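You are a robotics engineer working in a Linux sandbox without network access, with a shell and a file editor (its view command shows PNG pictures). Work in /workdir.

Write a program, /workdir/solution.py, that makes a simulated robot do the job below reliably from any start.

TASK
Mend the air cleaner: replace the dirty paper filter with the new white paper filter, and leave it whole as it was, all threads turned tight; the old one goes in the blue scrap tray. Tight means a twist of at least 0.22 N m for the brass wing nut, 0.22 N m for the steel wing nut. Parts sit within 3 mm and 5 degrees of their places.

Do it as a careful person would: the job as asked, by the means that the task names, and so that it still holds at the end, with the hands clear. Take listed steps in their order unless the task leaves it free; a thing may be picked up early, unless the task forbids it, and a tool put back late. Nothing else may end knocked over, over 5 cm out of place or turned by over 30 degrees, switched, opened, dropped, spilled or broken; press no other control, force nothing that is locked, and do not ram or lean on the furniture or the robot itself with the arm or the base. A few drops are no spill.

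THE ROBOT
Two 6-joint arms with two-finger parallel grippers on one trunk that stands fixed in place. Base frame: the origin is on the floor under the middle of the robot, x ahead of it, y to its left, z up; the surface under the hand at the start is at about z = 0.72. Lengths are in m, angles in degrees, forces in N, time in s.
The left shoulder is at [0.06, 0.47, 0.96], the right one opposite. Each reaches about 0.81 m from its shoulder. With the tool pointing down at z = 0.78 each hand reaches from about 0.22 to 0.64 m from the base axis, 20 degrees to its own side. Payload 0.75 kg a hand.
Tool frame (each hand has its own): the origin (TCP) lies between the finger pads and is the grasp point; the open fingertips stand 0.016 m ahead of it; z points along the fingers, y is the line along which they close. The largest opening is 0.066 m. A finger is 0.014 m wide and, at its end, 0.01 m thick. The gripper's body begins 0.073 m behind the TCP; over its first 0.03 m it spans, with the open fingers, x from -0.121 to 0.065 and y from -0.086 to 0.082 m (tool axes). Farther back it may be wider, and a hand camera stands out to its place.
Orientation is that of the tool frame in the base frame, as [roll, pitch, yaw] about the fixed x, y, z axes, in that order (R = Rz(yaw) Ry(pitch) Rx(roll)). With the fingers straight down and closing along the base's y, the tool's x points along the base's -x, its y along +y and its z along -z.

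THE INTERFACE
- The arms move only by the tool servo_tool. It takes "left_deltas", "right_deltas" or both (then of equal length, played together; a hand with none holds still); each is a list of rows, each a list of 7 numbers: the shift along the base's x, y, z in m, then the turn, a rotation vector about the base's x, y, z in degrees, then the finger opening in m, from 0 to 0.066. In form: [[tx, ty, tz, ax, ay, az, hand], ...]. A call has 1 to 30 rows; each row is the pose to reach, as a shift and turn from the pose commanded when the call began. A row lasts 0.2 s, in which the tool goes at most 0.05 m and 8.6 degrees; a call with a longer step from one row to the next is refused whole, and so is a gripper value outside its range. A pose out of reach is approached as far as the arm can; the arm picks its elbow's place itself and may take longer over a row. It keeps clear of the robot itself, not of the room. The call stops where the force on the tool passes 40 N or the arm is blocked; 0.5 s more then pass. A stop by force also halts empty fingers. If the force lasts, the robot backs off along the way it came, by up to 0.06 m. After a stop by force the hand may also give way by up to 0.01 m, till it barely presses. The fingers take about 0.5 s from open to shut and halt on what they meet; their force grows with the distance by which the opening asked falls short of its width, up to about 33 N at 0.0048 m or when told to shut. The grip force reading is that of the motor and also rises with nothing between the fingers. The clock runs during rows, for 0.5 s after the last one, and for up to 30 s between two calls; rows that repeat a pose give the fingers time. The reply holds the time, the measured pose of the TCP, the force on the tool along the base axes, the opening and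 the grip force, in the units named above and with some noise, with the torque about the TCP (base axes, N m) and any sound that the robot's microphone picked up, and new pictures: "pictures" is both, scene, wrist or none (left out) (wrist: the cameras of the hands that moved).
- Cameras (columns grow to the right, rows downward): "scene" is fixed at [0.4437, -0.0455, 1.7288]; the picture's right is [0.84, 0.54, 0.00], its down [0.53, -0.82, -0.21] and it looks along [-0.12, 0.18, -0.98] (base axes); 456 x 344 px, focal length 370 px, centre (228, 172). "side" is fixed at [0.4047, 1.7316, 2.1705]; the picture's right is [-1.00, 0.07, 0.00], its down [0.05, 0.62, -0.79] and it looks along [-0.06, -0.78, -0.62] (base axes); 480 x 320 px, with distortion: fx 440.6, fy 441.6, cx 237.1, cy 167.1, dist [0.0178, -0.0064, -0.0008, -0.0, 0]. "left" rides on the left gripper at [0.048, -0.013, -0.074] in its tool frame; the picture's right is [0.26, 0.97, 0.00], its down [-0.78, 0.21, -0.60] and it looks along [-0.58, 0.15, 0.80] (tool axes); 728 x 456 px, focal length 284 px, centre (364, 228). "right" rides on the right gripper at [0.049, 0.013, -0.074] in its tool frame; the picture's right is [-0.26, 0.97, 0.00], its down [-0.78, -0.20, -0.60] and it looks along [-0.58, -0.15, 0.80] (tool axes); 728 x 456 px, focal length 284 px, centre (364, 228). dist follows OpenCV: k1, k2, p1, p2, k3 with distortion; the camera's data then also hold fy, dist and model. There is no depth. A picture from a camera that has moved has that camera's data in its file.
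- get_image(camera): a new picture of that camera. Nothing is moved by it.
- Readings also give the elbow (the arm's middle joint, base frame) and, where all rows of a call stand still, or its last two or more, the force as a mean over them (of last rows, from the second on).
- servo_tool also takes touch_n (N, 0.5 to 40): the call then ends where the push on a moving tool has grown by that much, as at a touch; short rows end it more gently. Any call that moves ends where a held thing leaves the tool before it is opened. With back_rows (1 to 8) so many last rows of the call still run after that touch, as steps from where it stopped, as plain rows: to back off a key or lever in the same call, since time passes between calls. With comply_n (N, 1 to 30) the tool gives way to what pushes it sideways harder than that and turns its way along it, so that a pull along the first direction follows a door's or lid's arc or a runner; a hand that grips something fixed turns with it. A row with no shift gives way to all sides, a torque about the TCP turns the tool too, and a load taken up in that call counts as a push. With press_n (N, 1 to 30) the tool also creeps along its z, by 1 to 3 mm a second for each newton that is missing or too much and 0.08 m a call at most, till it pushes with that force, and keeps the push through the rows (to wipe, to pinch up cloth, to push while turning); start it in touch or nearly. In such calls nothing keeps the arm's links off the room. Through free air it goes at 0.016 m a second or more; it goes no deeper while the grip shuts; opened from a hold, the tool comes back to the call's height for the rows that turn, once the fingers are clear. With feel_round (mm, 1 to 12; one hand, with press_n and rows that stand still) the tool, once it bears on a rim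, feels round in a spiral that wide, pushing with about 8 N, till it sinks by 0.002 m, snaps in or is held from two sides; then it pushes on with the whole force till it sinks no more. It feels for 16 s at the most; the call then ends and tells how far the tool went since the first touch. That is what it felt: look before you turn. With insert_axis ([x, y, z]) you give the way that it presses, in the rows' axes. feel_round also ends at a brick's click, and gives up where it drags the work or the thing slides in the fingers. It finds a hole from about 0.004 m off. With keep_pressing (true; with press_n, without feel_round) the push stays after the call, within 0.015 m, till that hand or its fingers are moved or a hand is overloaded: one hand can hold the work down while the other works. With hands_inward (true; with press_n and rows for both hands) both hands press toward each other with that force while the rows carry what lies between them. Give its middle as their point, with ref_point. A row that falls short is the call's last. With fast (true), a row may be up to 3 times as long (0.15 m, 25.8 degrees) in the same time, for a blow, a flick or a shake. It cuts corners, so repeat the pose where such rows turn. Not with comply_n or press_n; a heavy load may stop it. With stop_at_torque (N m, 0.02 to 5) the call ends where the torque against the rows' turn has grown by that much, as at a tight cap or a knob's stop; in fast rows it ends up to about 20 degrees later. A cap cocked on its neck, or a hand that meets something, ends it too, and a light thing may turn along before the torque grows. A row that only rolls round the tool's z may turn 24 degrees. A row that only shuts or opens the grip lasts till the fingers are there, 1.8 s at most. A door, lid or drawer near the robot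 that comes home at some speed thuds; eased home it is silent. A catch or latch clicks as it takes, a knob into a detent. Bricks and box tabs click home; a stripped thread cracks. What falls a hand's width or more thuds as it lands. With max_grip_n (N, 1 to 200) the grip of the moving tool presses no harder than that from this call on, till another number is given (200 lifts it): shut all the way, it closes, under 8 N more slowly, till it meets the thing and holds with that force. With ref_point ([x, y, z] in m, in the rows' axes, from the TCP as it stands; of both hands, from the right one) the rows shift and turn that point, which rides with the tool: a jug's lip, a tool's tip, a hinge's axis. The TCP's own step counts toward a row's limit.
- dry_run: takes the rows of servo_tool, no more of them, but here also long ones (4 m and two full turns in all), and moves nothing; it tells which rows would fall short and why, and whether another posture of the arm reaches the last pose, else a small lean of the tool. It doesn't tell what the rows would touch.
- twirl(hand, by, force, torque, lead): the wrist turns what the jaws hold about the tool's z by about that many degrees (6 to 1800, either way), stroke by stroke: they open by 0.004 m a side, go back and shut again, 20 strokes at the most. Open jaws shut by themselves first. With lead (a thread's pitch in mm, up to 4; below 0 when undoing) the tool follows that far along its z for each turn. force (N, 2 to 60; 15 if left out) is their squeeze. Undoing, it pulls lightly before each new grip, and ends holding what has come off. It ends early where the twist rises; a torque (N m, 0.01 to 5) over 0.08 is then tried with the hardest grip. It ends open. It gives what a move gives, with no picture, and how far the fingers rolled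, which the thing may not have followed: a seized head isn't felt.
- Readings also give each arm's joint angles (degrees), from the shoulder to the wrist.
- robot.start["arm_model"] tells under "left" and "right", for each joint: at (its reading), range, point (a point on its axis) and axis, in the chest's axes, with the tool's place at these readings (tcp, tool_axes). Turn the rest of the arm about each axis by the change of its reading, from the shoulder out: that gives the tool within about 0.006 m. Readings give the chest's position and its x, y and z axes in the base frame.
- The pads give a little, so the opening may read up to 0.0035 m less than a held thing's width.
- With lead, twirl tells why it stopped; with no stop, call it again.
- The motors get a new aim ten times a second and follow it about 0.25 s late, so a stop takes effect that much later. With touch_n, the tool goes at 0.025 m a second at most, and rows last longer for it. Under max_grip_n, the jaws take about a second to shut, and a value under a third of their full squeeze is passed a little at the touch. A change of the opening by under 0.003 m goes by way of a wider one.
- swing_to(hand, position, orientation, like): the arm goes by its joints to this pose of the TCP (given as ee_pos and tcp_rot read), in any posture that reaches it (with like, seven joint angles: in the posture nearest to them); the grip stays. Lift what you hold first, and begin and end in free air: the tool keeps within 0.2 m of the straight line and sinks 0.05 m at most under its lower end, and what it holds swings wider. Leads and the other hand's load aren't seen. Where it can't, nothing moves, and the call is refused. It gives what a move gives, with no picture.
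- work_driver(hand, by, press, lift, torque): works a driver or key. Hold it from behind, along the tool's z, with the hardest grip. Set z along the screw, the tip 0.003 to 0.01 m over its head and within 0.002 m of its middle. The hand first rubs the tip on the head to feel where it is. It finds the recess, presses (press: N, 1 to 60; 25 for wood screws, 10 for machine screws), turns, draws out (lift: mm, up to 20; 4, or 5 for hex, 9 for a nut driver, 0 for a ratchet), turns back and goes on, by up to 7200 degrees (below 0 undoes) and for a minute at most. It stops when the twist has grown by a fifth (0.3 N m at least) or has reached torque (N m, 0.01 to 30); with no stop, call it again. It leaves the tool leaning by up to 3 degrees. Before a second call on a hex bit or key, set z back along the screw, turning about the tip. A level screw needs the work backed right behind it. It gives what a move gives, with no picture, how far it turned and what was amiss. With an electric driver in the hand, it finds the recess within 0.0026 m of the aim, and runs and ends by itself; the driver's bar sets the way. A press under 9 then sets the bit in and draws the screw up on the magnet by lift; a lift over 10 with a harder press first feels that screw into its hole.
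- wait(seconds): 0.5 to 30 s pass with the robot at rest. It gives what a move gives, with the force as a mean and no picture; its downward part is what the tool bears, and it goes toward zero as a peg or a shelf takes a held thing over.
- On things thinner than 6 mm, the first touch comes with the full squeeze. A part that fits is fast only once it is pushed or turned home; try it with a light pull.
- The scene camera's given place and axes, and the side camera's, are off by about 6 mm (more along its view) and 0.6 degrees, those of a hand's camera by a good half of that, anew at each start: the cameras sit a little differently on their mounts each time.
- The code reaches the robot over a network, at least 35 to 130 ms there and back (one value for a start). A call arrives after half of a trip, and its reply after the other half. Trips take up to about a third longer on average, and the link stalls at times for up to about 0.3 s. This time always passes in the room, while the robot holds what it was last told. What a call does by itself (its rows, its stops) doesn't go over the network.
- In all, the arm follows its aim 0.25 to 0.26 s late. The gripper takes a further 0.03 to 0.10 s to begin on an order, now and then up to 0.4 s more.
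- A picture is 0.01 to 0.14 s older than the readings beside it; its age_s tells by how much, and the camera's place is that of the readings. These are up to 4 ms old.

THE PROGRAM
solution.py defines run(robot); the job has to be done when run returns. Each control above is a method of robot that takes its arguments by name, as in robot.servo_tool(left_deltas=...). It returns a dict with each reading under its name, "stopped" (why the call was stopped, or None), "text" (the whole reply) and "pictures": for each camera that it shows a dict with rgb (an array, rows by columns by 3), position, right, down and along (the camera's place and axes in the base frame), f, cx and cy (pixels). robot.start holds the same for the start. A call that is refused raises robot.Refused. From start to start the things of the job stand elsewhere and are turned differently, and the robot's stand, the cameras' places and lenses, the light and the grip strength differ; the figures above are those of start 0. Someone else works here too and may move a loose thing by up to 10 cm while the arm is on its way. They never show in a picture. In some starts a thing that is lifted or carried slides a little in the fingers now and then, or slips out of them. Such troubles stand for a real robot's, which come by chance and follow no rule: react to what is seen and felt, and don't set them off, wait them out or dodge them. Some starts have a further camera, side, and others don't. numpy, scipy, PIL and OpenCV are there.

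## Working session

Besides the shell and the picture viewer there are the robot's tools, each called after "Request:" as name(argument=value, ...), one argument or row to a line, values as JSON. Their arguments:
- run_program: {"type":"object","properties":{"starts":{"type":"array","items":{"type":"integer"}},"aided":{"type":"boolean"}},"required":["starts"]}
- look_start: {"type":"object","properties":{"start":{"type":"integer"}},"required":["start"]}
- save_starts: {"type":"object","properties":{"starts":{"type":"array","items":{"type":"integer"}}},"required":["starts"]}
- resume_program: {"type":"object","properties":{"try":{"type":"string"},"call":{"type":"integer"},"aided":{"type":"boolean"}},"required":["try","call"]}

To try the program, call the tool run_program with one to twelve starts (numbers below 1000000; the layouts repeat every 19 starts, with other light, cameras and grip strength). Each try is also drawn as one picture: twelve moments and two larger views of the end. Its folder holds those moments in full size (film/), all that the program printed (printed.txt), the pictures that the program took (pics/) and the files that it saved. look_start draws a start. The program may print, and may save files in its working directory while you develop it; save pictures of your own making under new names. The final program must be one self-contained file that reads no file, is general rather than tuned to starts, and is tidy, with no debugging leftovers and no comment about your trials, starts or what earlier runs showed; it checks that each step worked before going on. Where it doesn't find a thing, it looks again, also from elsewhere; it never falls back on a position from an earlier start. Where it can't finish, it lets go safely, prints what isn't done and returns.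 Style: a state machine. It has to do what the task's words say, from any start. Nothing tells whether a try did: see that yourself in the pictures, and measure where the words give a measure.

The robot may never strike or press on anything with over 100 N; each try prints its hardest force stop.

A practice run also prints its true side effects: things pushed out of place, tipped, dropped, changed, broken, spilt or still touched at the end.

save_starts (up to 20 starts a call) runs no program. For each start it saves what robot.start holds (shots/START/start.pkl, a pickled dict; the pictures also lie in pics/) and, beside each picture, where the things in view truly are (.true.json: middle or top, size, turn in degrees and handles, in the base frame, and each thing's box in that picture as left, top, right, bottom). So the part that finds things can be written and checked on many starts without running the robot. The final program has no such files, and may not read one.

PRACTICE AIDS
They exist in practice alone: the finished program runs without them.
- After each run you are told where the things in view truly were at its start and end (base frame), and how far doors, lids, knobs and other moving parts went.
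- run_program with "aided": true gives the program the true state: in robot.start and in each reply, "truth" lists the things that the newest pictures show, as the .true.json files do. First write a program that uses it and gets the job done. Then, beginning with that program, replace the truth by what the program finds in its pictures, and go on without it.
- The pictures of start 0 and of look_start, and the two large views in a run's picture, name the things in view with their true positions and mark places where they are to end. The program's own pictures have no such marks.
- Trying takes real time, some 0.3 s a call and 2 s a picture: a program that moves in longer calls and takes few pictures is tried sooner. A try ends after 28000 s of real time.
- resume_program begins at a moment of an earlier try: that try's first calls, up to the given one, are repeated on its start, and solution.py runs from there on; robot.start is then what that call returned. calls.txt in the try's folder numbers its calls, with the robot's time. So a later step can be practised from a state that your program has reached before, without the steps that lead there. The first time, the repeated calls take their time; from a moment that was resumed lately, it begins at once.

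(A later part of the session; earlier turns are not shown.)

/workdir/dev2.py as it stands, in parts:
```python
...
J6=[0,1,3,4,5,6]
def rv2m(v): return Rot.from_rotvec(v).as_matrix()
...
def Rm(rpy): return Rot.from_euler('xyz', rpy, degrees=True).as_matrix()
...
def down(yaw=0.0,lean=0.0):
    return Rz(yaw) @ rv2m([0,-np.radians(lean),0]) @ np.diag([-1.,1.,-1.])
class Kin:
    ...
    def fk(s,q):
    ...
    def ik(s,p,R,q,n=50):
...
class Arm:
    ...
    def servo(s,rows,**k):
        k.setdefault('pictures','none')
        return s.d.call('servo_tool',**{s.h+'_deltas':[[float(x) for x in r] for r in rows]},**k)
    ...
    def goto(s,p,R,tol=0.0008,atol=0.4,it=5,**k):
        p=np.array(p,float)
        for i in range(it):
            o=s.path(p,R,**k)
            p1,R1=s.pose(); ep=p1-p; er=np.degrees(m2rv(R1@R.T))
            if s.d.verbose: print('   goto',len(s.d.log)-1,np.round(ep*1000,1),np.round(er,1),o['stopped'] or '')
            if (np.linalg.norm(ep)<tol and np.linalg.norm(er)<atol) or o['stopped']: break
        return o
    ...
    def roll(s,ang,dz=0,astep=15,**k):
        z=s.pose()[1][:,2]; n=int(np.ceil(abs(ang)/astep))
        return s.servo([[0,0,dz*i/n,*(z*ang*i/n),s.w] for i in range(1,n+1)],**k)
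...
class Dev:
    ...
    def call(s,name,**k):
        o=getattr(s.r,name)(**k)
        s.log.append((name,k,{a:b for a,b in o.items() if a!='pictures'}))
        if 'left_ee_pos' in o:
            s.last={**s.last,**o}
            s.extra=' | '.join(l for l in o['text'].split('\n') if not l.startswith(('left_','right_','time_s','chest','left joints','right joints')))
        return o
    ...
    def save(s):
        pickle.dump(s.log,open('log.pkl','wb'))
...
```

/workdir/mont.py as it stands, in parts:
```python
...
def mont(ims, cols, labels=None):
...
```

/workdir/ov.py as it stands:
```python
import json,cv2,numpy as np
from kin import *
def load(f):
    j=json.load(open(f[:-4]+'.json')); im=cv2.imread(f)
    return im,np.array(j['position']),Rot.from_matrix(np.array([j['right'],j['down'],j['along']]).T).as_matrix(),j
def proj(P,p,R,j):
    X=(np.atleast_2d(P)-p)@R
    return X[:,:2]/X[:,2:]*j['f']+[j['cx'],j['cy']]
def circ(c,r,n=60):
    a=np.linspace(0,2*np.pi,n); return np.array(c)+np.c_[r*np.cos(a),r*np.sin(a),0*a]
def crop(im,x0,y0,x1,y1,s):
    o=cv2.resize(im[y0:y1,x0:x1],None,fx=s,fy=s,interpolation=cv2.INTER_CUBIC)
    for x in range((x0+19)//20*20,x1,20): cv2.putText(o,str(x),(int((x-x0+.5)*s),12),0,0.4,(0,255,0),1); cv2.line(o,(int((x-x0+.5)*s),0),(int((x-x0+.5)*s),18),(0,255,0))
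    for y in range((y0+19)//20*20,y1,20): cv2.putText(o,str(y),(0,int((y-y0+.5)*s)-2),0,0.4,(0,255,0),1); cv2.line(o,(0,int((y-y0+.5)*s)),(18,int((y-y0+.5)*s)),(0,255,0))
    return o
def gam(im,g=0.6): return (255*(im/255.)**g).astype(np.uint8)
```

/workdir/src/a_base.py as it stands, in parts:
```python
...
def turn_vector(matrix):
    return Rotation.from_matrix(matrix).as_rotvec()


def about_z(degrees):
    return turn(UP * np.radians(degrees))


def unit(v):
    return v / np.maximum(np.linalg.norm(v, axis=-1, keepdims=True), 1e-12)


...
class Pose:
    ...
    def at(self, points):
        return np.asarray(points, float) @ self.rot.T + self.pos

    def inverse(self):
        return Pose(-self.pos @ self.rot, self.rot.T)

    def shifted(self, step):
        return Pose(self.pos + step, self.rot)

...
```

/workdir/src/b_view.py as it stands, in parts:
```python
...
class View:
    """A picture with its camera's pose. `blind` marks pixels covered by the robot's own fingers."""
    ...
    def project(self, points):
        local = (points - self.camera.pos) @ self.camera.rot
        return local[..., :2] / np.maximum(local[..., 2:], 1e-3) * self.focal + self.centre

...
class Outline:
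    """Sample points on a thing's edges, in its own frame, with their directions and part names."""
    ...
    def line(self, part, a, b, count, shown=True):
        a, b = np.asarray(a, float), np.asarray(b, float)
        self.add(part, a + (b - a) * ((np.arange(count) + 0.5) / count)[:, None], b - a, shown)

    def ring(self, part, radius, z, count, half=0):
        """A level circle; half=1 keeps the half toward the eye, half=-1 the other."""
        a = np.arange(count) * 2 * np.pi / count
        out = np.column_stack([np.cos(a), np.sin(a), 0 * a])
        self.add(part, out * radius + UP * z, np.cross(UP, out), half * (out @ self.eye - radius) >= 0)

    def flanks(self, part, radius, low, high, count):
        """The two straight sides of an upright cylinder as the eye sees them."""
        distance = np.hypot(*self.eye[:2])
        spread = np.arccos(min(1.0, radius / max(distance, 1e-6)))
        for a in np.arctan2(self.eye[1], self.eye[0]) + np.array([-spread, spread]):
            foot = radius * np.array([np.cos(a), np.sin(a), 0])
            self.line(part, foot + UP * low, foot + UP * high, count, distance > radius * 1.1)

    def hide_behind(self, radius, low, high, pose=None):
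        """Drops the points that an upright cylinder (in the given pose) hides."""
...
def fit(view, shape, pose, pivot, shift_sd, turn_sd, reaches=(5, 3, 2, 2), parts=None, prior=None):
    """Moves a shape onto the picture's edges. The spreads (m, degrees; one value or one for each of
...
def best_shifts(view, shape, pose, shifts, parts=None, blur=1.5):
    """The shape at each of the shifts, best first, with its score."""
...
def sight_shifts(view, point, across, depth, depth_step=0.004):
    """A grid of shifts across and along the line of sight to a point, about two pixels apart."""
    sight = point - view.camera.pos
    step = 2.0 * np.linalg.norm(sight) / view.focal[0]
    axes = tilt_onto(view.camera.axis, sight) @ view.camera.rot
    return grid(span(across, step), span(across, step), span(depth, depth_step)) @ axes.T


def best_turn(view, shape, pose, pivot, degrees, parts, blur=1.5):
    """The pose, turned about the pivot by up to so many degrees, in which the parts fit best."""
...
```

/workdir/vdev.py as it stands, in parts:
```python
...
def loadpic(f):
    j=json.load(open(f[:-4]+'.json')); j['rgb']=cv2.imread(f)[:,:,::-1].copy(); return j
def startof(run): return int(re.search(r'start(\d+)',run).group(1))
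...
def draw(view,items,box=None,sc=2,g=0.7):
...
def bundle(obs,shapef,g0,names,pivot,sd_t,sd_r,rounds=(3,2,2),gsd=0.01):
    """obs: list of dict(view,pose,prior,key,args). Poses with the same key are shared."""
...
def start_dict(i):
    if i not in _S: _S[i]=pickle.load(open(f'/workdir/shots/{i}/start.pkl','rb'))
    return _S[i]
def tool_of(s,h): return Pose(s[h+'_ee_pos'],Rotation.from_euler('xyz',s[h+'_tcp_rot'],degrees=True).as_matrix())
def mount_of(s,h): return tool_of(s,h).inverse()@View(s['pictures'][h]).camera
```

```bash
cd /workdir; cat > src/c_fingers.py <<'EOF'


# ---------------------------------------------------------------- the robot's own fingers

TIP_Z = 0.0163
TIP_NEAR_X, TIP_FAR_X = 0.0072, -0.0026


def finger_edges(opening):
    def shape(eye):
        outline = Outline(eye)
        for side in (-1, 1):
            near = np.array([TIP_NEAR_X, side * opening / 2, TIP_Z])
            far = np.array([TIP_FAR_X, side * opening / 2, TIP_Z])
            outline.line("tip", 0.9 * near + 0.1 * far, 0.1 * near + 0.9 * far, 8)
            back = np.array([-0.361, side * 0.1, -1])
            outline.line("far", far + back * 0.002, far + back * 0.04, 16)
            near, back = near + [0, side * 0.0021, 0], np.array([0.2045, side * 0.429, -1])
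            outline.line("outer", near + back * 0.002, near + back * 0.028, 16)
        return outline
    return shape


def finger_mask(view, tool, opening):
    """The pixels that the fingers cover, with a small margin."""
    mask = np.zeros(view.blind.shape, np.uint8)
    for side in (-1, 1):
        corners = np.array([[TIP_NEAR_X, 0, TIP_Z], [TIP_FAR_X, 0, TIP_Z], [TIP_NEAR_X, 0.0021, TIP_Z],
                            [-0.0315, 0.008, -0.064], [0.012, 0, -0.02], [0.0146, 0.0176, -0.02],
                            [0.022, 0.004, -0.025], [0.024, 0.035, -0.032], [0.02, 0.06, -0.05],
                            [0.01, 0.0, -0.06], [0.0, 0.06, -0.06]])
        pixels = view.project(tool.at((corners + [0, opening / 2, 0]) * [1, side, 1]))
        for piece in (pixels[[0, 1, 2, 3, 4, 5, 9]], pixels[3:]):
            cv2.fillConvexPoly(mask, cv2.convexHull(np.clip(piece, -4000, 4000).astype(np.int32)), 1)
    return cv2.dilate(mask, np.ones((5, 5), np.uint8))


def find_fingers(view, tool, opening):
    """Where the fingers show in a hand camera's picture, as the pose of the tool; None if unclear."""
    shape = finger_edges(opening)
    shifts, _ = best_shifts(view, shape, tool, sight_shifts(view, tool.at([0, 0, 0.012]), 0.012, 0.018, 0.0015),
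                            blur=1.0)
    eye = tool.inverse().at(view.camera.pos)
    pose, support = fit(view, shape, tool.shifted(shifts[0]), eye, 0.005, 0.3)
    return pose if support and min(support.values()) > 0.55 else None
EOF
cat >> vdev.py <<'EOF'
exec(open('/workdir/src/c_fingers.py').read())
_M={}
def true_mount(i,h):
    if (i,h) not in _M:
        s=start_dict(i); v=View(s['pictures'][h]); T=tool_of(s,h)
        F=find_fingers(v,T,s[h+'_width']); _M[i,h]=(mount_of(s,h),F.inverse()@v.camera)
    return _M[i,h]
def hand_view(f,w=0.066):
    h='left' if f.endswith('left.png') else 'right'
    given,true=true_mount(startof(f),h); v=View(loadpic(f))
    v.tool=v.camera@given.inverse(); v.camera=v.tool@true; v.blind=finger_mask(v,v.tool,w); v.name=f
    return v
def true_thing(i,name):
    for f in glob.glob(f'/workdir/shots/{i}/pics/*.true.json'):
        for t in json.load(open(f))['things']:
            if t['name']==name: return t
def true_site(i):
    t=true_thing(i,'air cleaner base'); return Pose([*t['centre'][:2],0.72],about_z(t['yaw']))
EOF
cat > cal_c.py <<'EOF'
from vdev import *
def cleaner(g):
    def shape(eye):
        o=Outline(eye)
        c=np.array([[1,1],[-1,1],[-1,-1],[1,-1]])*[0.08,0.06]
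        for a,b in zip(c,np.roll(c,-1,0)):
            out=unit(np.array([b[1]-a[1],a[0]-b[0]])); z=0 if (eye[:2]-a)@out>0 else g['zp']
            o.line('plate' if z else 'plate0',[*a,z],[*b,z],20)
        o.ring('flange',g['rf'],g['zf'],60)
        o.ring('top',g['rc'],g['zc'],70)
        o.flanks('side',g['rs'],0.085,0.14,10)
        o.ring('knob',g['rk'],0.168,40)
        o.ring('knobfoot',g['rk'],g['zc'],40,1)
        o.hide_behind(g['rf'],g['zf']-0.006,g['zf']); o.hide_behind(g['rc'],g['zf'],g['zc']); o.hide_behind(g['rk'],g['zc'],0.168)
        return o
    return shape
g=dict(zp=0.008,rf=0.044,zf=0.068,rc=0.037,rs=0.037,zc=0.152,rk=0.019)
def locate(v,shape,prior):
    piv=np.array([0,0,0.16])
    S,sc=best_shifts(v,shape,prior,sight_shifts(v,prior.at(piv),0.02,0.02),['top','knob'])
    P,_=fit(v,shape,prior.shifted(S[0]),piv,0.01,0.01,parts=['top','knob'],reaches=(4,3))
    P=best_turn(v,shape,P,piv,7,['plate','plate0','flange','side'])
    return fit(v,shape,P,piv,0.01,4)
if __name__=='__main__':
  obs=[]
  for run in sorted(glob.glob('runs/007*')):
    i=startof(run); h='left' if i in(4,9) else 'right'
    for f in sorted(glob.glob(f'{run}/pics/*_{h}.png'))[1:11]:
        v=hand_view(f); P,sup=locate(v,cleaner(g),true_site(i))
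        obs.append(dict(view=v,pose=P,prior=true_site(i),key=f,args=(),sup=sup))
  print([round(o['sup'].get('all',0),2) for o in obs])
  g=bundle(obs,cleaner,g,list(g),np.array([0,0,0.16]),0.01,4,rounds=(5,4,3,2,2))
  for o in obs:
    v=o['view']; P,sup=locate(v,cleaner(g),o['prior']); o['pose']=P
    true_tool=o['prior']@P.inverse()@v.tool
    print(v.name[9:],round(sup['all'],2),v.tool.pos,'err',np.round((true_tool.pos-v.tool.pos)*1000,1),np.round(np.degrees(turn_vector(true_tool.rot@v.tool.rot.T)),1))
  cv2.imwrite('tmp/a.png',mont([draw(o['view'],[(cleaner(g),o['pose'])],(200,0,540,330),1.3) for o in obs[:10:2]+obs[21:30:3]],4))
EOF
time python3 cal_c.py
```

```text
[0.66, 0.67, 0.78, 0.69, 0.63, 0.75, 0.73, 0.69, 0.7, 0.44, 0.62, 0.59, 0.62, 0.7, 0.66, 0.78, 0.62, 0.65, 0.71, 0.43, 0.62, 0.71, 0.74, 0.66, 0.78, 0.83, 0.65, 0.62, 0.6, 0.6, 0.67, 0.82, 0.65, 0.66, 0.79, 0.7, 0.78, 0.78, 0.75, 0.7]
{'zp': 0.01369, 'rf': 0.04492, 'zf': 0.07056, 'rc': 0.03807, 'rs': 0.03764, 'zc': 0.15246, 'rk': 0.01982}
{'plate': (881, -1.54, 1.66), 'flange': (854, -1.65, 1.76), 'top': (2597, -2.25, 2.28), 'side': (732, -0.48, 2.5), 'knob': (1593, -1.55, 1.79), 'knobfoot': (634, -1.74, 1.76), 'plate0': (220, -0.07, 0.2)}
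{'zp': 0.01463, 'rf': 0.04509, 'zf': 0.07163, 'rc': 0.03806, 'rs': 0.03764, 'zc': 0.15255, 'rk': 0.01988}
{'plate': (877, -0.28, 0.51), 'flange': (856, -0.4, 0.79), 'top': (2590, -0.04, 0.41), 'knob': (1589, -0.0, 0.89), 'knobfoot': (631, -0.44, 0.77), 'plate0': (231, -0.04, 0.24)}
{'zp': 0.01445, 'rf': 0.0451, 'zf': 0.0717, 'rc': 0.03787, 'rs': 0.03764, 'zc': 0.15252, 'rk': 0.01977}
{'plate': (868, 0.02, 0.35), 'flange': (855, -0.08, 0.68), 'top': (2566, 0.37, 0.43), 'knob': (1566, 0.31, 0.75), 'knobfoot': (626, -0.07, 0.75), 'plate0': (232, -0.01, 0.19)}
{'zp': 0.014, 'rf': 0.04515, 'zf': 0.07101, 'rc': 0.03763, 'rs': 0.03744, 'zc': 0.15243, 'rk': 0.0196}
{'plate': (838, 0.13, 0.28), 'flange': (824, -0.05, 0.52), 'top': (2501, 0.48, 0.49), 'side': (545, 0.0, 0.83), 'knob': (1501, 0.39, 0.61), 'knobfoot': (594, 0.16, 0.73), 'plate0': (231, 0.03, 0.14)}
{'zp': 0.0139, 'rf': 0.0453, 'zf': 0.06994, 'rc': 0.03755, 'rs': 0.03731, 'zc': 0.15243, 'rk': 0.01953}
{'plate': (831, 0.04, 0.22), 'flange': (833, -0.18, 0.41), 'top': (2486, 0.14, 0.29), 'side': (526, 0.07, 0.78), 'knob': (1486, 0.17, 0.53), 'knobfoot': (597, 0.02, 0.72), 'plate0': (231, -0.01, 0.14)}
start14/pics/015_right.png 0.86 [ 0.4548 -0.0493  0.9234] err [-2.2 -0.7  1.3] [-2.2 -1.9 -2.3]
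start14/pics/019_right.png 0.81 [ 0.456  -0.0512  0.9235] err [-0.1 -1.3  1.4] [-1.9 -1.4 -2.2]
start14/pics/023_right.png 0.83 [ 0.4565 -0.0527  0.918 ] err [1.5 0.3 1.2] [-2.3 -1.1 -2.3]
start14/pics/027_right.png 0.83 [ 0.4528 -0.0512  0.8929] err [-1.9 -0.5  1.2] [-2.3 -2.  -2.2]
start14/pics/031_right.png 0.84 [ 0.4527 -0.0488  0.9002] err [-2.6  0.7  0.9] [-2.7 -2.  -2.3]
start14/pics/034_right.png 0.74 [ 0.4535 -0.0498  0.911 ] err [-1.3  0.3  2.6] [ 0.6 -1.5 -3.3]
start14/pics/039_right.png 0.84 [ 0.4207 -0.0872  0.936 ] err [-0.9 -1.2  1.4] [-2.  -1.9 -1.6]
start14/pics/043_right.png 0.77 [ 0.3846 -0.1222  0.9377] err [-0.  -1.6  1. ] [-1.9 -1.7 -1.1]
start14/pics/046_right.png 0.8 [ 0.4337 -0.0719  0.9361] err [-1.8  1.8  0. ] [-1.3 -1.  -0.5]
start14/pics/050_right.png 0.51 [ 0.4134 -0.0942  0.9172] err [-8.   6.9 -8.4] [ 2.1 -5.2  0. ]
start17/pics/015_right.png 0.79 [ 0.4034 -0.001   0.9119] err [-2.6  2.4  2.2] [-0.8 -2.6  0.9]
start17/pics/019_right.png 0.77 [ 0.4048 -0.0023  0.9146] err [-1.1  1.1  2.3] [-0.7 -2.1  1. ]
start17/pics/023_right.png 0.77 [ 0.4061 -0.0032  0.9002] err [0.1 2.2 2.1] [-1.2 -2.   1. ]
start17/pics/027_right.png 0.77 [ 0.4035 -0.0043  0.9209] err [-0.7  3.1  4.2] [-2.8 -0.8  6.9]
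start17/pics/031_right.png 0.69 [ 0.4035 -0.0007  0.9174] err [-0.8  3.   3.6] [-0.6  0.1  0.8]
start17/pics/034_right.png 0.71 [ 0.4056 -0.0001  0.932 ] err [0.1 1.9 4.2] [ 0.8 -0.6 -5. ]
start17/pics/039_right.png 0.81 [ 0.3782 -0.0383  0.9539] err [-1.8  1.3  1.9] [-0.6 -2.7  1.5]
start17/pics/043_right.png 0.68 [ 0.3464 -0.0811  0.9389] err [-1.7  0.6  2.1] [-0.6 -2.6  2.1]
start17/pics/046_right.png 0.72 [ 0.3873 -0.0269  0.9339] err [-4.1  3.   2.6] [-0.8 -2.8  2.4]
start17/pics/050_right.png 0.35 [ 0.3709 -0.0484  0.9161] err [-20.5   4.2  -5.5] [ 5.2 -8.9 -1.5]
start4/pics/015_left.png 0.83 [0.3552 0.0507 0.9235] err [-4.1 -5.1  3.1] [-1.1 -3.1 -2.8]
start4/pics/019_left.png 0.84 [0.3542 0.0487 0.925 ] err [-4.4 -6.5  3.1] [-0.5 -3.3 -2.8]
start4/pics/023_left.png 0.86 [0.3544 0.0482 0.9225] err [-3.7 -7.4  2.9] [ 0.1 -2.9 -2.9]
start4/pics/027_left.png 0.67 [0.3565 0.0492 0.9253] err [-1.5 -6.7  4.7] [ 0.8 -0.8  1.4]
start4/pics/031_left.png 0.8 [0.3563 0.0511 0.9222] err [-3.  -4.6  3. ] [-1.2 -2.5 -2.8]
start4/pics/034_left.png 0.8 [0.3569 0.0517 0.9219] err [-1.5 -5.4  3. ] [-0.7 -2.  -2.8]
start4/pics/039_left.png 0.77 [0.3268 0.0917 0.9383] err [-3.9 -3.7  2.5] [-1.3 -3.  -3. ]
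start4/pics/043_left.png 0.69 [0.2978 0.1331 0.9385] err [-4.  -2.8  2.3] [-1.3 -2.9 -3.2]
start4/pics/046_left.png 0.73 [0.3386 0.0754 0.9359] err [-6.9 -4.   5.2] [-0.9 -3.6 -3.1]
start4/pics/050_left.png 0.68 [0.3202 0.1005 0.9147] err [-13.9  -7.4   6.1] [-0.7 -3.5 -0.1]
start9/pics/015_left.png 0.87 [0.4049 0.1502 0.9242] err [-1.8  1.   1.5] [-1.7  0.6  1.6]
start9/pics/019_left.png 0.85 [0.4047 0.1488 0.9237] err [-2.2 -0.2  1.5] [-1.3  0.4  1.7]
start9/pics/023_left.png 0.86 [0.4057 0.1499 0.9239] err [-1.  -1.5  1.6] [-0.7  0.7  1.6]
start9/pics/027_left.png 0.87 [0.4053 0.1496 0.9238] err [-1.9  0.7  1.3] [-1.7  0.6  1.6]
start9/pics/031_left.png 0.81 [0.4051 0.1515 0.923 ] err [-0.6 -1.3  2.7] [1.1 1.1 2.8]
start9/pics/034_left.png 0.81 [0.4055 0.1517 0.9222] err [0.5 0.4 1.3] [-1.3  1.4  1.7]
start9/pics/039_left.png 0.86 [0.3684 0.1854 0.9375] err [-2.3  1.6  0.6] [-1.9  0.6  1.7]
start9/pics/043_left.png 0.84 [0.3311 0.2189 0.9378] err [-3.2  1.9  0.2] [-1.9  0.7  1.8]
start9/pics/046_left.png 0.8 [0.3828 0.1697 0.9379] err [-1.4  2.9  0.8] [-2.   0.7  1.7]
start9/pics/050_left.png 0.73 [0.3615 0.1899 0.9161] err [0.4 6.2 0.2] [-2.   0.6  0.9]
real	2m23.766s
user	2m6.441s
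sys	0m21.696s
```

View /workdir/tmp/a.png

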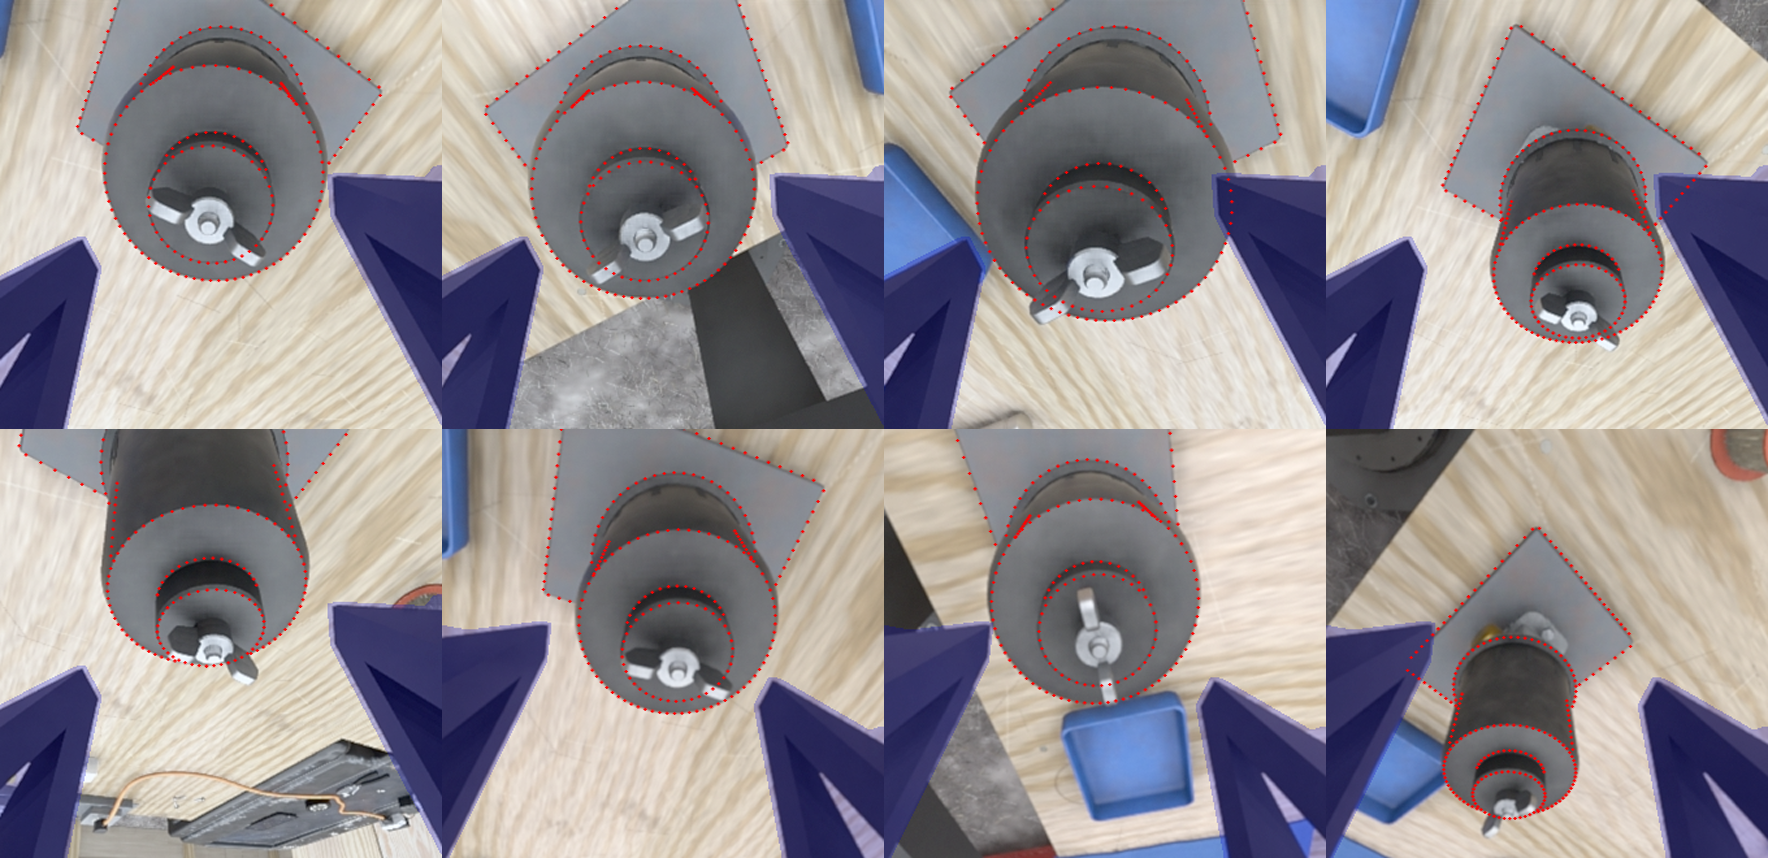

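```bash
cd /workdir; cat dev2.py > solution.py; cat >> solution.py <<'EOF'
def run(robot):
    d=Dev(robot); L=d.L; d.verbose=False
    d.R.goto([0.3,-0.3,1.05],down(),it=1)
    L.goto([0.5,0.1,0.9],down(-40),it=2)
    def sh(t):
        o=d.last; print(t,o['time_s'],o['left_ee_pos'],o['left_tcp_rot'],o['left_joint angles'],o['left_contact_force'],o['stopped'] or '')
    for i in range(5): d.call('wait',seconds=1); sh('wait')
    for i in range(8): L.servo([[0,0,0,0,0,0,0.066]]*2); sh('zero')
    print(d.call('dry_run',left_deltas=[[0.01,0,0,0,0,0,0.066],[0.1,0,0,0,0,0,0.066]])['text'])
    for i in range(3):
        o=d.call('swing_to',hand='left',position=[0.48,0.12,0.9],orientation=[180,0,140]); sh('swing')
    L.goto([0.46,0.2,0.76],down(-40),it=3); sh('above')
    L.servo([[0,0,-0.003*i,0,0,0,0.066] for i in range(1,21)],touch_n=8); sh('touch'); print(d.extra)
    for i in range(2): L.servo([[0,0,0,0,0,0,0.066]]*2); sh('zero')
    for i in range(6): L.servo([[0,0,0.004,0,0,0,0.066]]*2); sh('up4')
    L.servo([[0,0,0,0,0,0,0.066]]*20,press_n=5); sh('press'); print(d.extra)
    for i in range(2): L.servo([[0,0,0,0,0,0,0.066]]*2); sh('zero')
    for i in range(5): L.servo([[0,0,0.004,0,0,0,0.066]]*2); sh('up4')
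    d.save()
EOF
```

```text
(no output)
```

Request:
run_program(
  starts=[4],
  aided=true,
)

```text
start 4: the program ran to its end; ended at 51 s after 40 calls; force stops 0; side effects: none; picture: runs/008_start4/film.png
truly, at the start (base frame, m): white paper filter middle [0.35, 0.269, 0.75], turned -111.0 degrees; air cleaner cover middle [0.355, 0.05, 0.837], turned -90.0 degrees; steel wing nut middle [0.355, 0.05, 0.897], turned -90.0 degrees; scrap top [0.35, -0.15, 0.724], turned -90.0 degrees; air cleaner base middle [0.355, 0.05, 0.81], turned -90.0 degrees; blue scrap tray middle [0.35, -0.15, 0.735], turned -90.0 degrees
truly, at the end (base frame, m): white paper filter middle [0.35, 0.269, 0.75], turned -111.0 degrees; air cleaner cover middle [0.355, 0.05, 0.837], turned -90.0 degrees; steel wing nut middle [0.355, 0.05, 0.897], turned -90.0 degrees; scrap top [0.35, -0.15, 0.724], turned -90.0 degrees; air cleaner base middle [0.355, 0.05, 0.81], turned -90.0 degrees; blue scrap tray middle [0.35, -0.15, 0.735], turned -90.0 degrees; microfibre cloth middle [0.39, -0.471, 0.723]; torch middle [0.595, -0.28, 0.742], turned -90.0 degrees
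.8728] [-179.9, -3.1, 140.1] [39.8, 46.2, 0.0, 53.9, 0.1, 83.0, -0.1] [16.0, -13.0, -1.6] 
above 29.6 [0.4612, 0.2002, 0.7586] [179.8, 0.0, 139.8] [34.0, 42.3, 0.0, 85.4, -0.3, 52.3, -6.0] [-11.8, 6.8, 2.4] 
touch 32.2 [0.4606, 0.2021, 0.737] [179.8, -0.4, 140.0] [33.8, 44.9, 0.0, 85.3, -0.3, 50.2, -6.0] [-1.3, 0.8, -0.4] stopped in row 10 (left hand): the force on the tool changed by as much as was asked; the commanded pose now lies on the row's line, as far along as the tool got
stopped in row 10 (left hand): the force on the tool changed by as much as was asked; the commanded pose now lies on the row's line, as far along as the tool got
zero 33.1 [0.4601, 0.2025, 0.7371] [179.8, -0.6, 140.0] [33.8, 44.9, 0.0, 85.3, -0.3, 50.4, -6.0] [-7.0, 3.6, 1.1] 
zero 34.0 [0.4603, 0.2023, 0.7372] [179.8, -0.5, 140.0] [33.8, 44.9, 0.0, 85.2, -0.3, 50.4, -6.0] [-5.3, 4.4, 0.3] 
up4 35.0 [0.46, 0.203, 0.7374] [179.8, -0.8, 140.0] [33.8, 44.9, 0.0, 85.2, -0.3, 50.7, -6.0] [-0.9, 0.7, -1.5] 
up4 35.9 [0.4586, 0.204, 0.7376] [179.9, -1.2, 140.0] [33.8, 44.9, 0.0, 85.2, -0.3, 51.1, -6.0] [2.6, -2.2, -4.3] 
up4 36.9 [0.4574, 0.205, 0.7377] [179.9, -1.6, 140.0] [33.8, 44.9, 0.0, 85.2, -0.3, 51.6, -6.0] [5.5, -4.1, -6.5] 
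up4 37.8 [0.4566, 0.2053, 0.7389] [180.0, -2.0, 140.0] [33.8, 44.8, 0.0, 85.2, -0.3, 52.1, -6.0] [2.7, -2.3, -6.3] 
up4 38.8 [0.4566, 0.2064, 0.7415] [-180.0, -2.2, 140.1] [33.8, 44.5, 0.0, 85.1, -0.3, 52.6, -6.0] [0.6, 0.8, -7.2] 
up4 39.7 [0.4565, 0.2068, 0.7453] [-180.0, -2.3, 140.1] [33.7, 44.0, 0.0, 85.1, -0.3, 53.2, -6.1] [-0.9, 0.3, -6.1] 
press 44.3 [0.4636, 0.2027, 0.737] [179.8, -0.1, 139.4] [33.6, 45.1, 0.0, 84.9, -0.3, 50.1, -6.9] [-13.2, 7.5, 10.2] 

zero 45.2 [0.4636, 0.2026, 0.737] [179.8, -0.1, 139.3] [33.6, 45.1, 0.0, 84.9, -0.3, 50.1, -6.9] [-12.1, 8.1, 9.2] 
zero 46.1 [0.4637, 0.2026, 0.737] [179.8, -0.1, 139.3] [33.6, 45.1, 0.0, 84.8, -0.3, 50.2, -6.9] [-11.3, 7.5, 11.1] 
up4 47.1 [0.4636, 0.2026, 0.737] [179.8, -0.1, 139.3] [33.6, 45.1, 0.0, 84.8, -0.3, 50.2, -6.9] [-4.8, 4.3, 5.3] 
up4 48.1 [0.4632, 0.2029, 0.7371] [179.8, -0.3, 139.9] [33.6, 45.1, 0.0, 84.8, -0.3, 50.4, -6.3] [-4.3, 3.4, 0.6] 
up4 49.0 [0.4623, 0.2034, 0.7371] [179.8, -0.6, 139.9] [33.6, 45.1, 0.0, 84.8, -0.3, 50.7, -6.3] [-0.5, 0.5, -2.5] 
up4 50.0 [0.461, 0.2043, 0.7372] [179.9, -1.0, 139.9] [33.6, 45.1, 0.0, 84.8, -0.3, 51.1, -6.3] [2.0, -1.5, -3.7] 
up4 51.0 [0.4594, 0.2054, 0.7375] [179.9, -1.6, 139.9] [33.6, 45.1, 0.0, 84.8, -0.3, 51.8, -6.3] [1.0, -1.3, -4.5]
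```

```bash
cd /workdir; head -20 $(ls -d runs/* | tail -1)/printed.txt
```

```text
wait 8.8 [0.4993, 0.0979, 0.8993] [-179.9, 0.1, 140.0] [40.2, 52.9, 0.0, 35.9, 0.1, 91.0, 0.2] [-1.8, 2.9, 0.8] 
wait 10.3 [0.4993, 0.0978, 0.8991] [-179.9, 0.1, 140.0] [40.2, 53.0, 0.0, 36.0, 0.1, 91.0, 0.2] [-2.5, 3.3, 1.0] 
wait 11.8 [0.4991, 0.0977, 0.8989] [-179.9, 0.1, 140.0] [40.2, 53.0, 0.0, 36.0, 0.1, 91.0, 0.2] [-2.5, 2.8, 0.4] 
wait 13.4 [0.4991, 0.0976, 0.8987] [-179.9, 0.1, 140.0] [40.3, 53.0, 0.0, 36.0, 0.1, 91.0, 0.2] [-2.1, 2.8, 0.6] 
wait 14.9 [0.4991, 0.0976, 0.8985] [-179.9, 0.1, 140.0] [40.3, 53.0, 0.0, 36.0, 0.1, 90.9, 0.2] [-3.2, 2.7, 0.8] 
zero 15.9 [0.4991, 0.0975, 0.8984] [-179.9, 0.1, 140.0] [40.3, 53.0, 0.0, 36.0, 0.1, 90.9, 0.2] [-2.6, 2.4, 0.9] 
zero 16.8 [0.4993, 0.0975, 0.8981] [-179.9, 0.1, 140.0] [40.3, 53.0, 0.0, 36.0, 0.1, 90.9, 0.2] [-3.6, 2.3, 1.1] 
zero 17.8 [0.4993, 0.0975, 0.898] [-179.9, 0.1, 140.0] [40.3, 53.0, 0.0, 36.0, 0.1, 90.9, 0.2] [-3.2, 2.3, 0.0] 
zero 18.7 [0.4992, 0.0974, 0.8979] [-179.9, 0.1, 140.0] [40.3, 53.1, 0.0, 36.0, 0.1, 90.9, 0.2] [-2.3, 1.0, 1.2] 
zero 19.7 [0.4992, 0.0974, 0.8978] [-179.9, 0.1, 140.0] [40.3, 53.1, 0.0, 36.0, 0.1, 90.9, 0.2] [-1.6, 2.1, 0.7] 
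zero 20.6 [0.4992, 0.0974, 0.8977] [-179.9, 0.1, 140.0] [40.3, 53.1, 0.0, 36.0, 0.1, 90.9, 0.2] [-2.6, 3.0, 1.9] 
zero 21.6 [0.4992, 0.0974, 0.8976] [-179.9, 0.1, 140.0] [40.3, 53.1, 0.0, 36.0, 0.1, 90.9, 0.2] [-2.1, 1.8, 0.4] 
zero 22.5 [0.4992, 0.0973, 0.8976] [-179.9, 0.1, 139.9] [40.3, 53.1, 0.0, 36.0, 0.1, 90.9, 0.2] [-1.4, 1.8, 0.7] 
left hand would fall short: row 2 (row 2: the arm is stretched; short by 0.082 m and 0.0 degrees; no clear posture reaches the last pose from here)
swing 23.7 [0.4767, 0.1224, 0.8729] [-179.9, -3.0, 140.1] [39.8, 46.2, 0.0, 53.8, 0.0, 83.0, -0.1] [17.5, -14.8, -0.4] 
swing 24.4 [0.4764, 0.1227, 0.8727] [-179.9, -3.1, 140.1] [39.8, 46.2, 0.0, 53.9, 0.1, 83.0, -0.1] [16.4, -13.9, -0.5] 
swing 25.2 [0.4764, 0.1227, 0.8728] [-179.9, -3.1, 140.1] [39.8, 46.2, 0.0, 53.9, 0.1, 83.0, -0.1] [16.0, -13.0, -1.6] 
above 29.6 [0.4612, 0.2002, 0.7586] [179.8, 0.0, 139.8] [34.0, 42.3, 0.0, 85.4, -0.3, 52.3, -6.0] [-11.8, 6.8, 2.4] 
touch 32.2 [0.4606, 0.2021, 0.737] [179.8, -0.4, 140.0] [33.8, 44.9, 0.0, 85.3, -0.3, 50.2, -6.0] [-1.3, 0.8, -0.4] stopped in row 10 (left hand): the force on the tool changed by as much as was asked; the commanded pose now lies on the row's line, as far along as the tool got
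stopped in row 10 (left hand): the force on the tool changed by as much as was asked; the commanded pose now lies on the row's line, as far along as the tool got
```

```bash
cd /workdir; cat > id3.py <<'EOF'
import pickle,sys
from dev2 import *
np.set_printoptions(precision=2,suppress=True,linewidth=150)
L=pickle.load(open('runs/005_start4/log.pkl','rb')); st=L[0][2]; h='left'
K=Kin(st,h); print(st['left_ee_pos'],st['left_tcp_rot'])
for dp,dr in ((9,9),(4,1),(3,1),(3,9),(9,1),(4,2),(3,0)):
    pc=np.array(st[h+'_ee_pos']); Rc=Rm(st[h+'_tcp_rot']); qc=K.at.copy(); E=[];T=[]
    for n,k,o in L[1:]:
        if n!='servo_tool' or h+'_deltas' not in k: continue
        r=np.array(k[h+'_deltas'][-1])
        pc=pc+np.round(r[:3],dp); Rc=rv2m(np.radians(np.round(r[3:6],dr)))@Rc
        qc,e=K.ik(pc,Rc,qc)
        q=K.ik(np.array(o[h+'_ee_pos']),Rm(o[h+'_tcp_rot']),np.radians(o[h+'_joint angles'])[J6])[0]
        J=K.fk(q)[2]
        E.append(np.degrees(qc-q)); T.append(np.r_[J[:3,:3].T@o[h+'_contact_force'],J[3:,3:].T@o[h+'_moment']])
    E=np.array(E);T=np.array(T); print(dp,dr,E[1:88].std(0),E[89:].std(0),np.array([np.corrcoef(E[89:,j],T[89:,j])[0,1] for j in range(6)]))
EOF
python3 id3.py
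```

```text
[0.37, 0.1956, 1.0307] [179.5, -0.5, 179.9]
9 9 [0.12 0.76 0.4  0.18 0.22 0.22] [0.12 0.97 0.54 0.14 0.34 0.22] [-0.49 -0.12 -0.09 -0.39 -0.06 -0.6 ]
4 1 [0.15 0.74 0.42 0.19 0.32 0.29] [0.14 1.01 0.59 0.19 0.45 0.25] [-0.41 -0.09 -0.21 -0.28 -0.15 -0.52]
3 1 [0.38 0.72 0.46 0.2  0.32 0.5 ] [0.14 1.03 0.78 0.19 0.51 0.24] [-0.36 -0.08 -0.12 -0.28 -0.1  -0.5 ]
3 9 [0.34 0.73 0.44 0.21 0.29 0.4 ] [0.15 0.99 0.79 0.14 0.47 0.23] [-0.35 -0.11 -0.02 -0.39 -0.   -0.53]
9 1 [0.15 0.74 0.41 0.19 0.32 0.3 ] [0.14 1.01 0.61 0.19 0.45 0.25] [-0.41 -0.09 -0.21 -0.28 -0.15 -0.52]
4 2 [0.12 0.76 0.4  0.18 0.22 0.22] [0.12 0.97 0.54 0.14 0.34 0.22] [-0.49 -0.12 -0.09 -0.39 -0.06 -0.6 ]
3 0 [0.66 1.61 2.26 0.97 3.27 0.86] [0.32 1.8  2.86 0.85 3.11 0.64] [-0.06  0.06 -0.14 -0.06 -0.09 -0.33]
```

```bash
cd /workdir; cat dev2.py > solution.py; cat >> solution.py <<'EOF'
def run(robot):
    d=Dev(robot); L=d.L; d.verbose=False
    d.R.goto([0.3,-0.3,1.05],down(),it=1)
    L.goto([0.62,0.47,0.92],down(0),it=2)
    def sh(t):
        o=d.last; print(t,o['left_ee_pos'],o['left_tcp_rot'][1],np.round(np.degrees(L.q()),2)[[1,2,4]],o['left_contact_force'][0],o['left_moment'][1])
    for i in range(6): L.servo([[1e-5,0,0,0,0,0,0.066]]*2); sh('tiny')
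    for i in range(22): L.servo([[-2e-4,0,0,0,0,0,0.066]]*2); sh('x')
    for i in range(10): L.servo([[0,0,0,0,-0.06,0,0.066]]*2); sh('ry')
    d.save()
EOF
```

```text
(no output)
```

Request:
run_program(
  starts=[4],
  aided=true,
)

```text
start 4: the program ran to its end; ended at 45 s after 41 calls; force stops 0; side effects: none; picture: runs/009_start4/film.png
truly, at the start (base frame, m): white paper filter middle [0.35, 0.269, 0.75], turned -111.0 degrees; air cleaner cover middle [0.355, 0.05, 0.837], turned -90.0 degrees; steel wing nut middle [0.355, 0.05, 0.897], turned -90.0 degrees; scrap top [0.35, -0.15, 0.724], turned -90.0 degrees; air cleaner base middle [0.355, 0.05, 0.81], turned -90.0 degrees; blue scrap tray middle [0.35, -0.15, 0.735], turned -90.0 degrees
truly, at the end (base frame, m): white paper filter middle [0.35, 0.269, 0.75], turned -111.0 degrees; air cleaner cover middle [0.355, 0.05, 0.837], turned -90.0 degrees; steel wing nut middle [0.355, 0.05, 0.897], turned -90.0 degrees; scrap top [0.35, -0.15, 0.724], turned -90.0 degrees; blue scrap tray middle [0.35, -0.15, 0.735], turned -90.0 degrees; microfibre cloth middle [0.39, -0.471, 0.723]; roll of black tape middle [0.872, 0.703, 0.723], turned -90.0 degrees; torch middle [0.595, -0.28, 0.742], turned -90.0 degrees
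tiny [0.6202, 0.4695, 0.92] 0.1 [46.91 43.41 89.63] -21.3 -0.21
tiny [0.6203, 0.4694, 0.92] 0.1 [46.95 43.34 89.66] -19.9 -0.23
tiny [0.6204, 0.4694, 0.9201] 0.1 [46.98 43.26 89.71] -18.1 -0.21
tiny [0.6205, 0.4693, 0.9201] 0.2 [46.89 43.42 89.53] -16.5 -0.18
tiny [0.6207, 0.4694, 0.9203] 0.2 [46.97 43.25 89.63] -15.6 -0.18
tiny [0.6207, 0.4694, 0.9203] 0.2 [46.96 43.25 89.63] -14.9 -0.22
x [0.6208, 0.4693, 0.9203] 0.2 [47.   43.19 89.66] -14.5 -0.16
x [0.6215, 0.4693, 0.9192] 0.1 [47.38 42.7  89.88] -23.8 -0.28
x [0.6219, 0.4693, 0.9181] 0.0 [47.65 42.4  90.  ] -22.4 -0.19
x [0.6219, 0.4692, 0.918] 0.0 [47.65 42.42 89.99] 1.1 0.21
x [0.6218, 0.4692, 0.9178] 0.0 [47.61 42.53 89.92] 0.0 0.25
x [0.6217, 0.4691, 0.9167] 0.0 [47.58 42.8  89.68] 10.5 0.28
x [0.6216, 0.4691, 0.9164] -0.1 [47.67 42.69 89.8 ] 7.7 0.25
x [0.6215, 0.4691, 0.9162] -0.1 [47.63 42.79 89.73] 9.2 0.2
x [0.6214, 0.4693, 0.9157] -0.1 [47.6  42.95 89.6 ] 8.1 0.2
x [0.6213, 0.4693, 0.9155] -0.2 [47.68 42.82 89.74] 10.0 0.22
x [0.6212, 0.4694, 0.9152] -0.2 [47.65 42.95 89.65] 9.3 0.18
x [0.621, 0.4693, 0.9151] -0.2 [47.58 43.1  89.57] 7.9 0.15
x [0.6209, 0.4693, 0.9149] -0.3 [47.67 42.97 89.71] 7.6 0.15
x [0.6209, 0.4693, 0.9148] -0.3 [47.67 42.99 89.69] -2.1 -0.05
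x [0.6205, 0.4694, 0.9141] -0.4 [47.65 43.15 89.65] 13.3 0.25
x [0.6204, 0.4694, 0.9139] -0.4 [47.62 43.25 89.58] 11.3 0.25
x [0.6189, 0.4695, 0.9113] -0.7 [47.48 44.01 89.26] 14.4 0.26
x [0.6188, 0.4695, 0.9112] -0.7 [47.45 44.09 89.21] 13.9 0.22
x [0.6187, 0.4693, 0.9104] -0.7 [47.42 44.3  89.03] 14.8 0.23
x [0.6173, 0.4693, 0.9065] -1.1 [47.47 44.96 88.72] 17.7 0.29
x [0.6172, 0.4692, 0.9065] -1.1 [47.43 45.02 88.69] 17.5 0.25
x [0.6172, 0.4692, 0.9065] -1.1 [47.43 45.02 88.69] 7.3 0.06
ry [0.6172, 0.4692, 0.9066] -1.1 [47.43 45.01 88.71] 4.5 0.12
ry [0.6172, 0.4692, 0.9067] -1.1 [47.43 44.99 88.73] 10.5 0.23
ry [0.6172, 0.4692, 0.9067] -1.1 [47.43 44.99 88.73] 8.7 0.21
ry [0.6172, 0.4692, 0.9068] -1.1 [47.43 44.97 88.75] 5.0 -0.04
ry [0.6186, 0.4691, 0.9058] -0.7 [47.44 45.13 88.18] 15.5 0.2
ry [0.6182, 0.4691, 0.9054] -0.7 [47.32 45.45 87.99] 18.8 0.22
ry [0.6181, 0.4691, 0.9054] -0.8 [47.4  45.29 88.16] 18.5 0.24
ry [0.6179, 0.4694, 0.9053] -0.8 [47.33 45.43 88.08] 16.9 0.2
ry [0.6178, 0.4694, 0.9053] -0.8 [47.3  45.5  88.05] 15.8 0.22
ry [0.6177, 0.4694, 0.9053] -0.8 [47.27 45.56 88.03] 15.0 0.18
```

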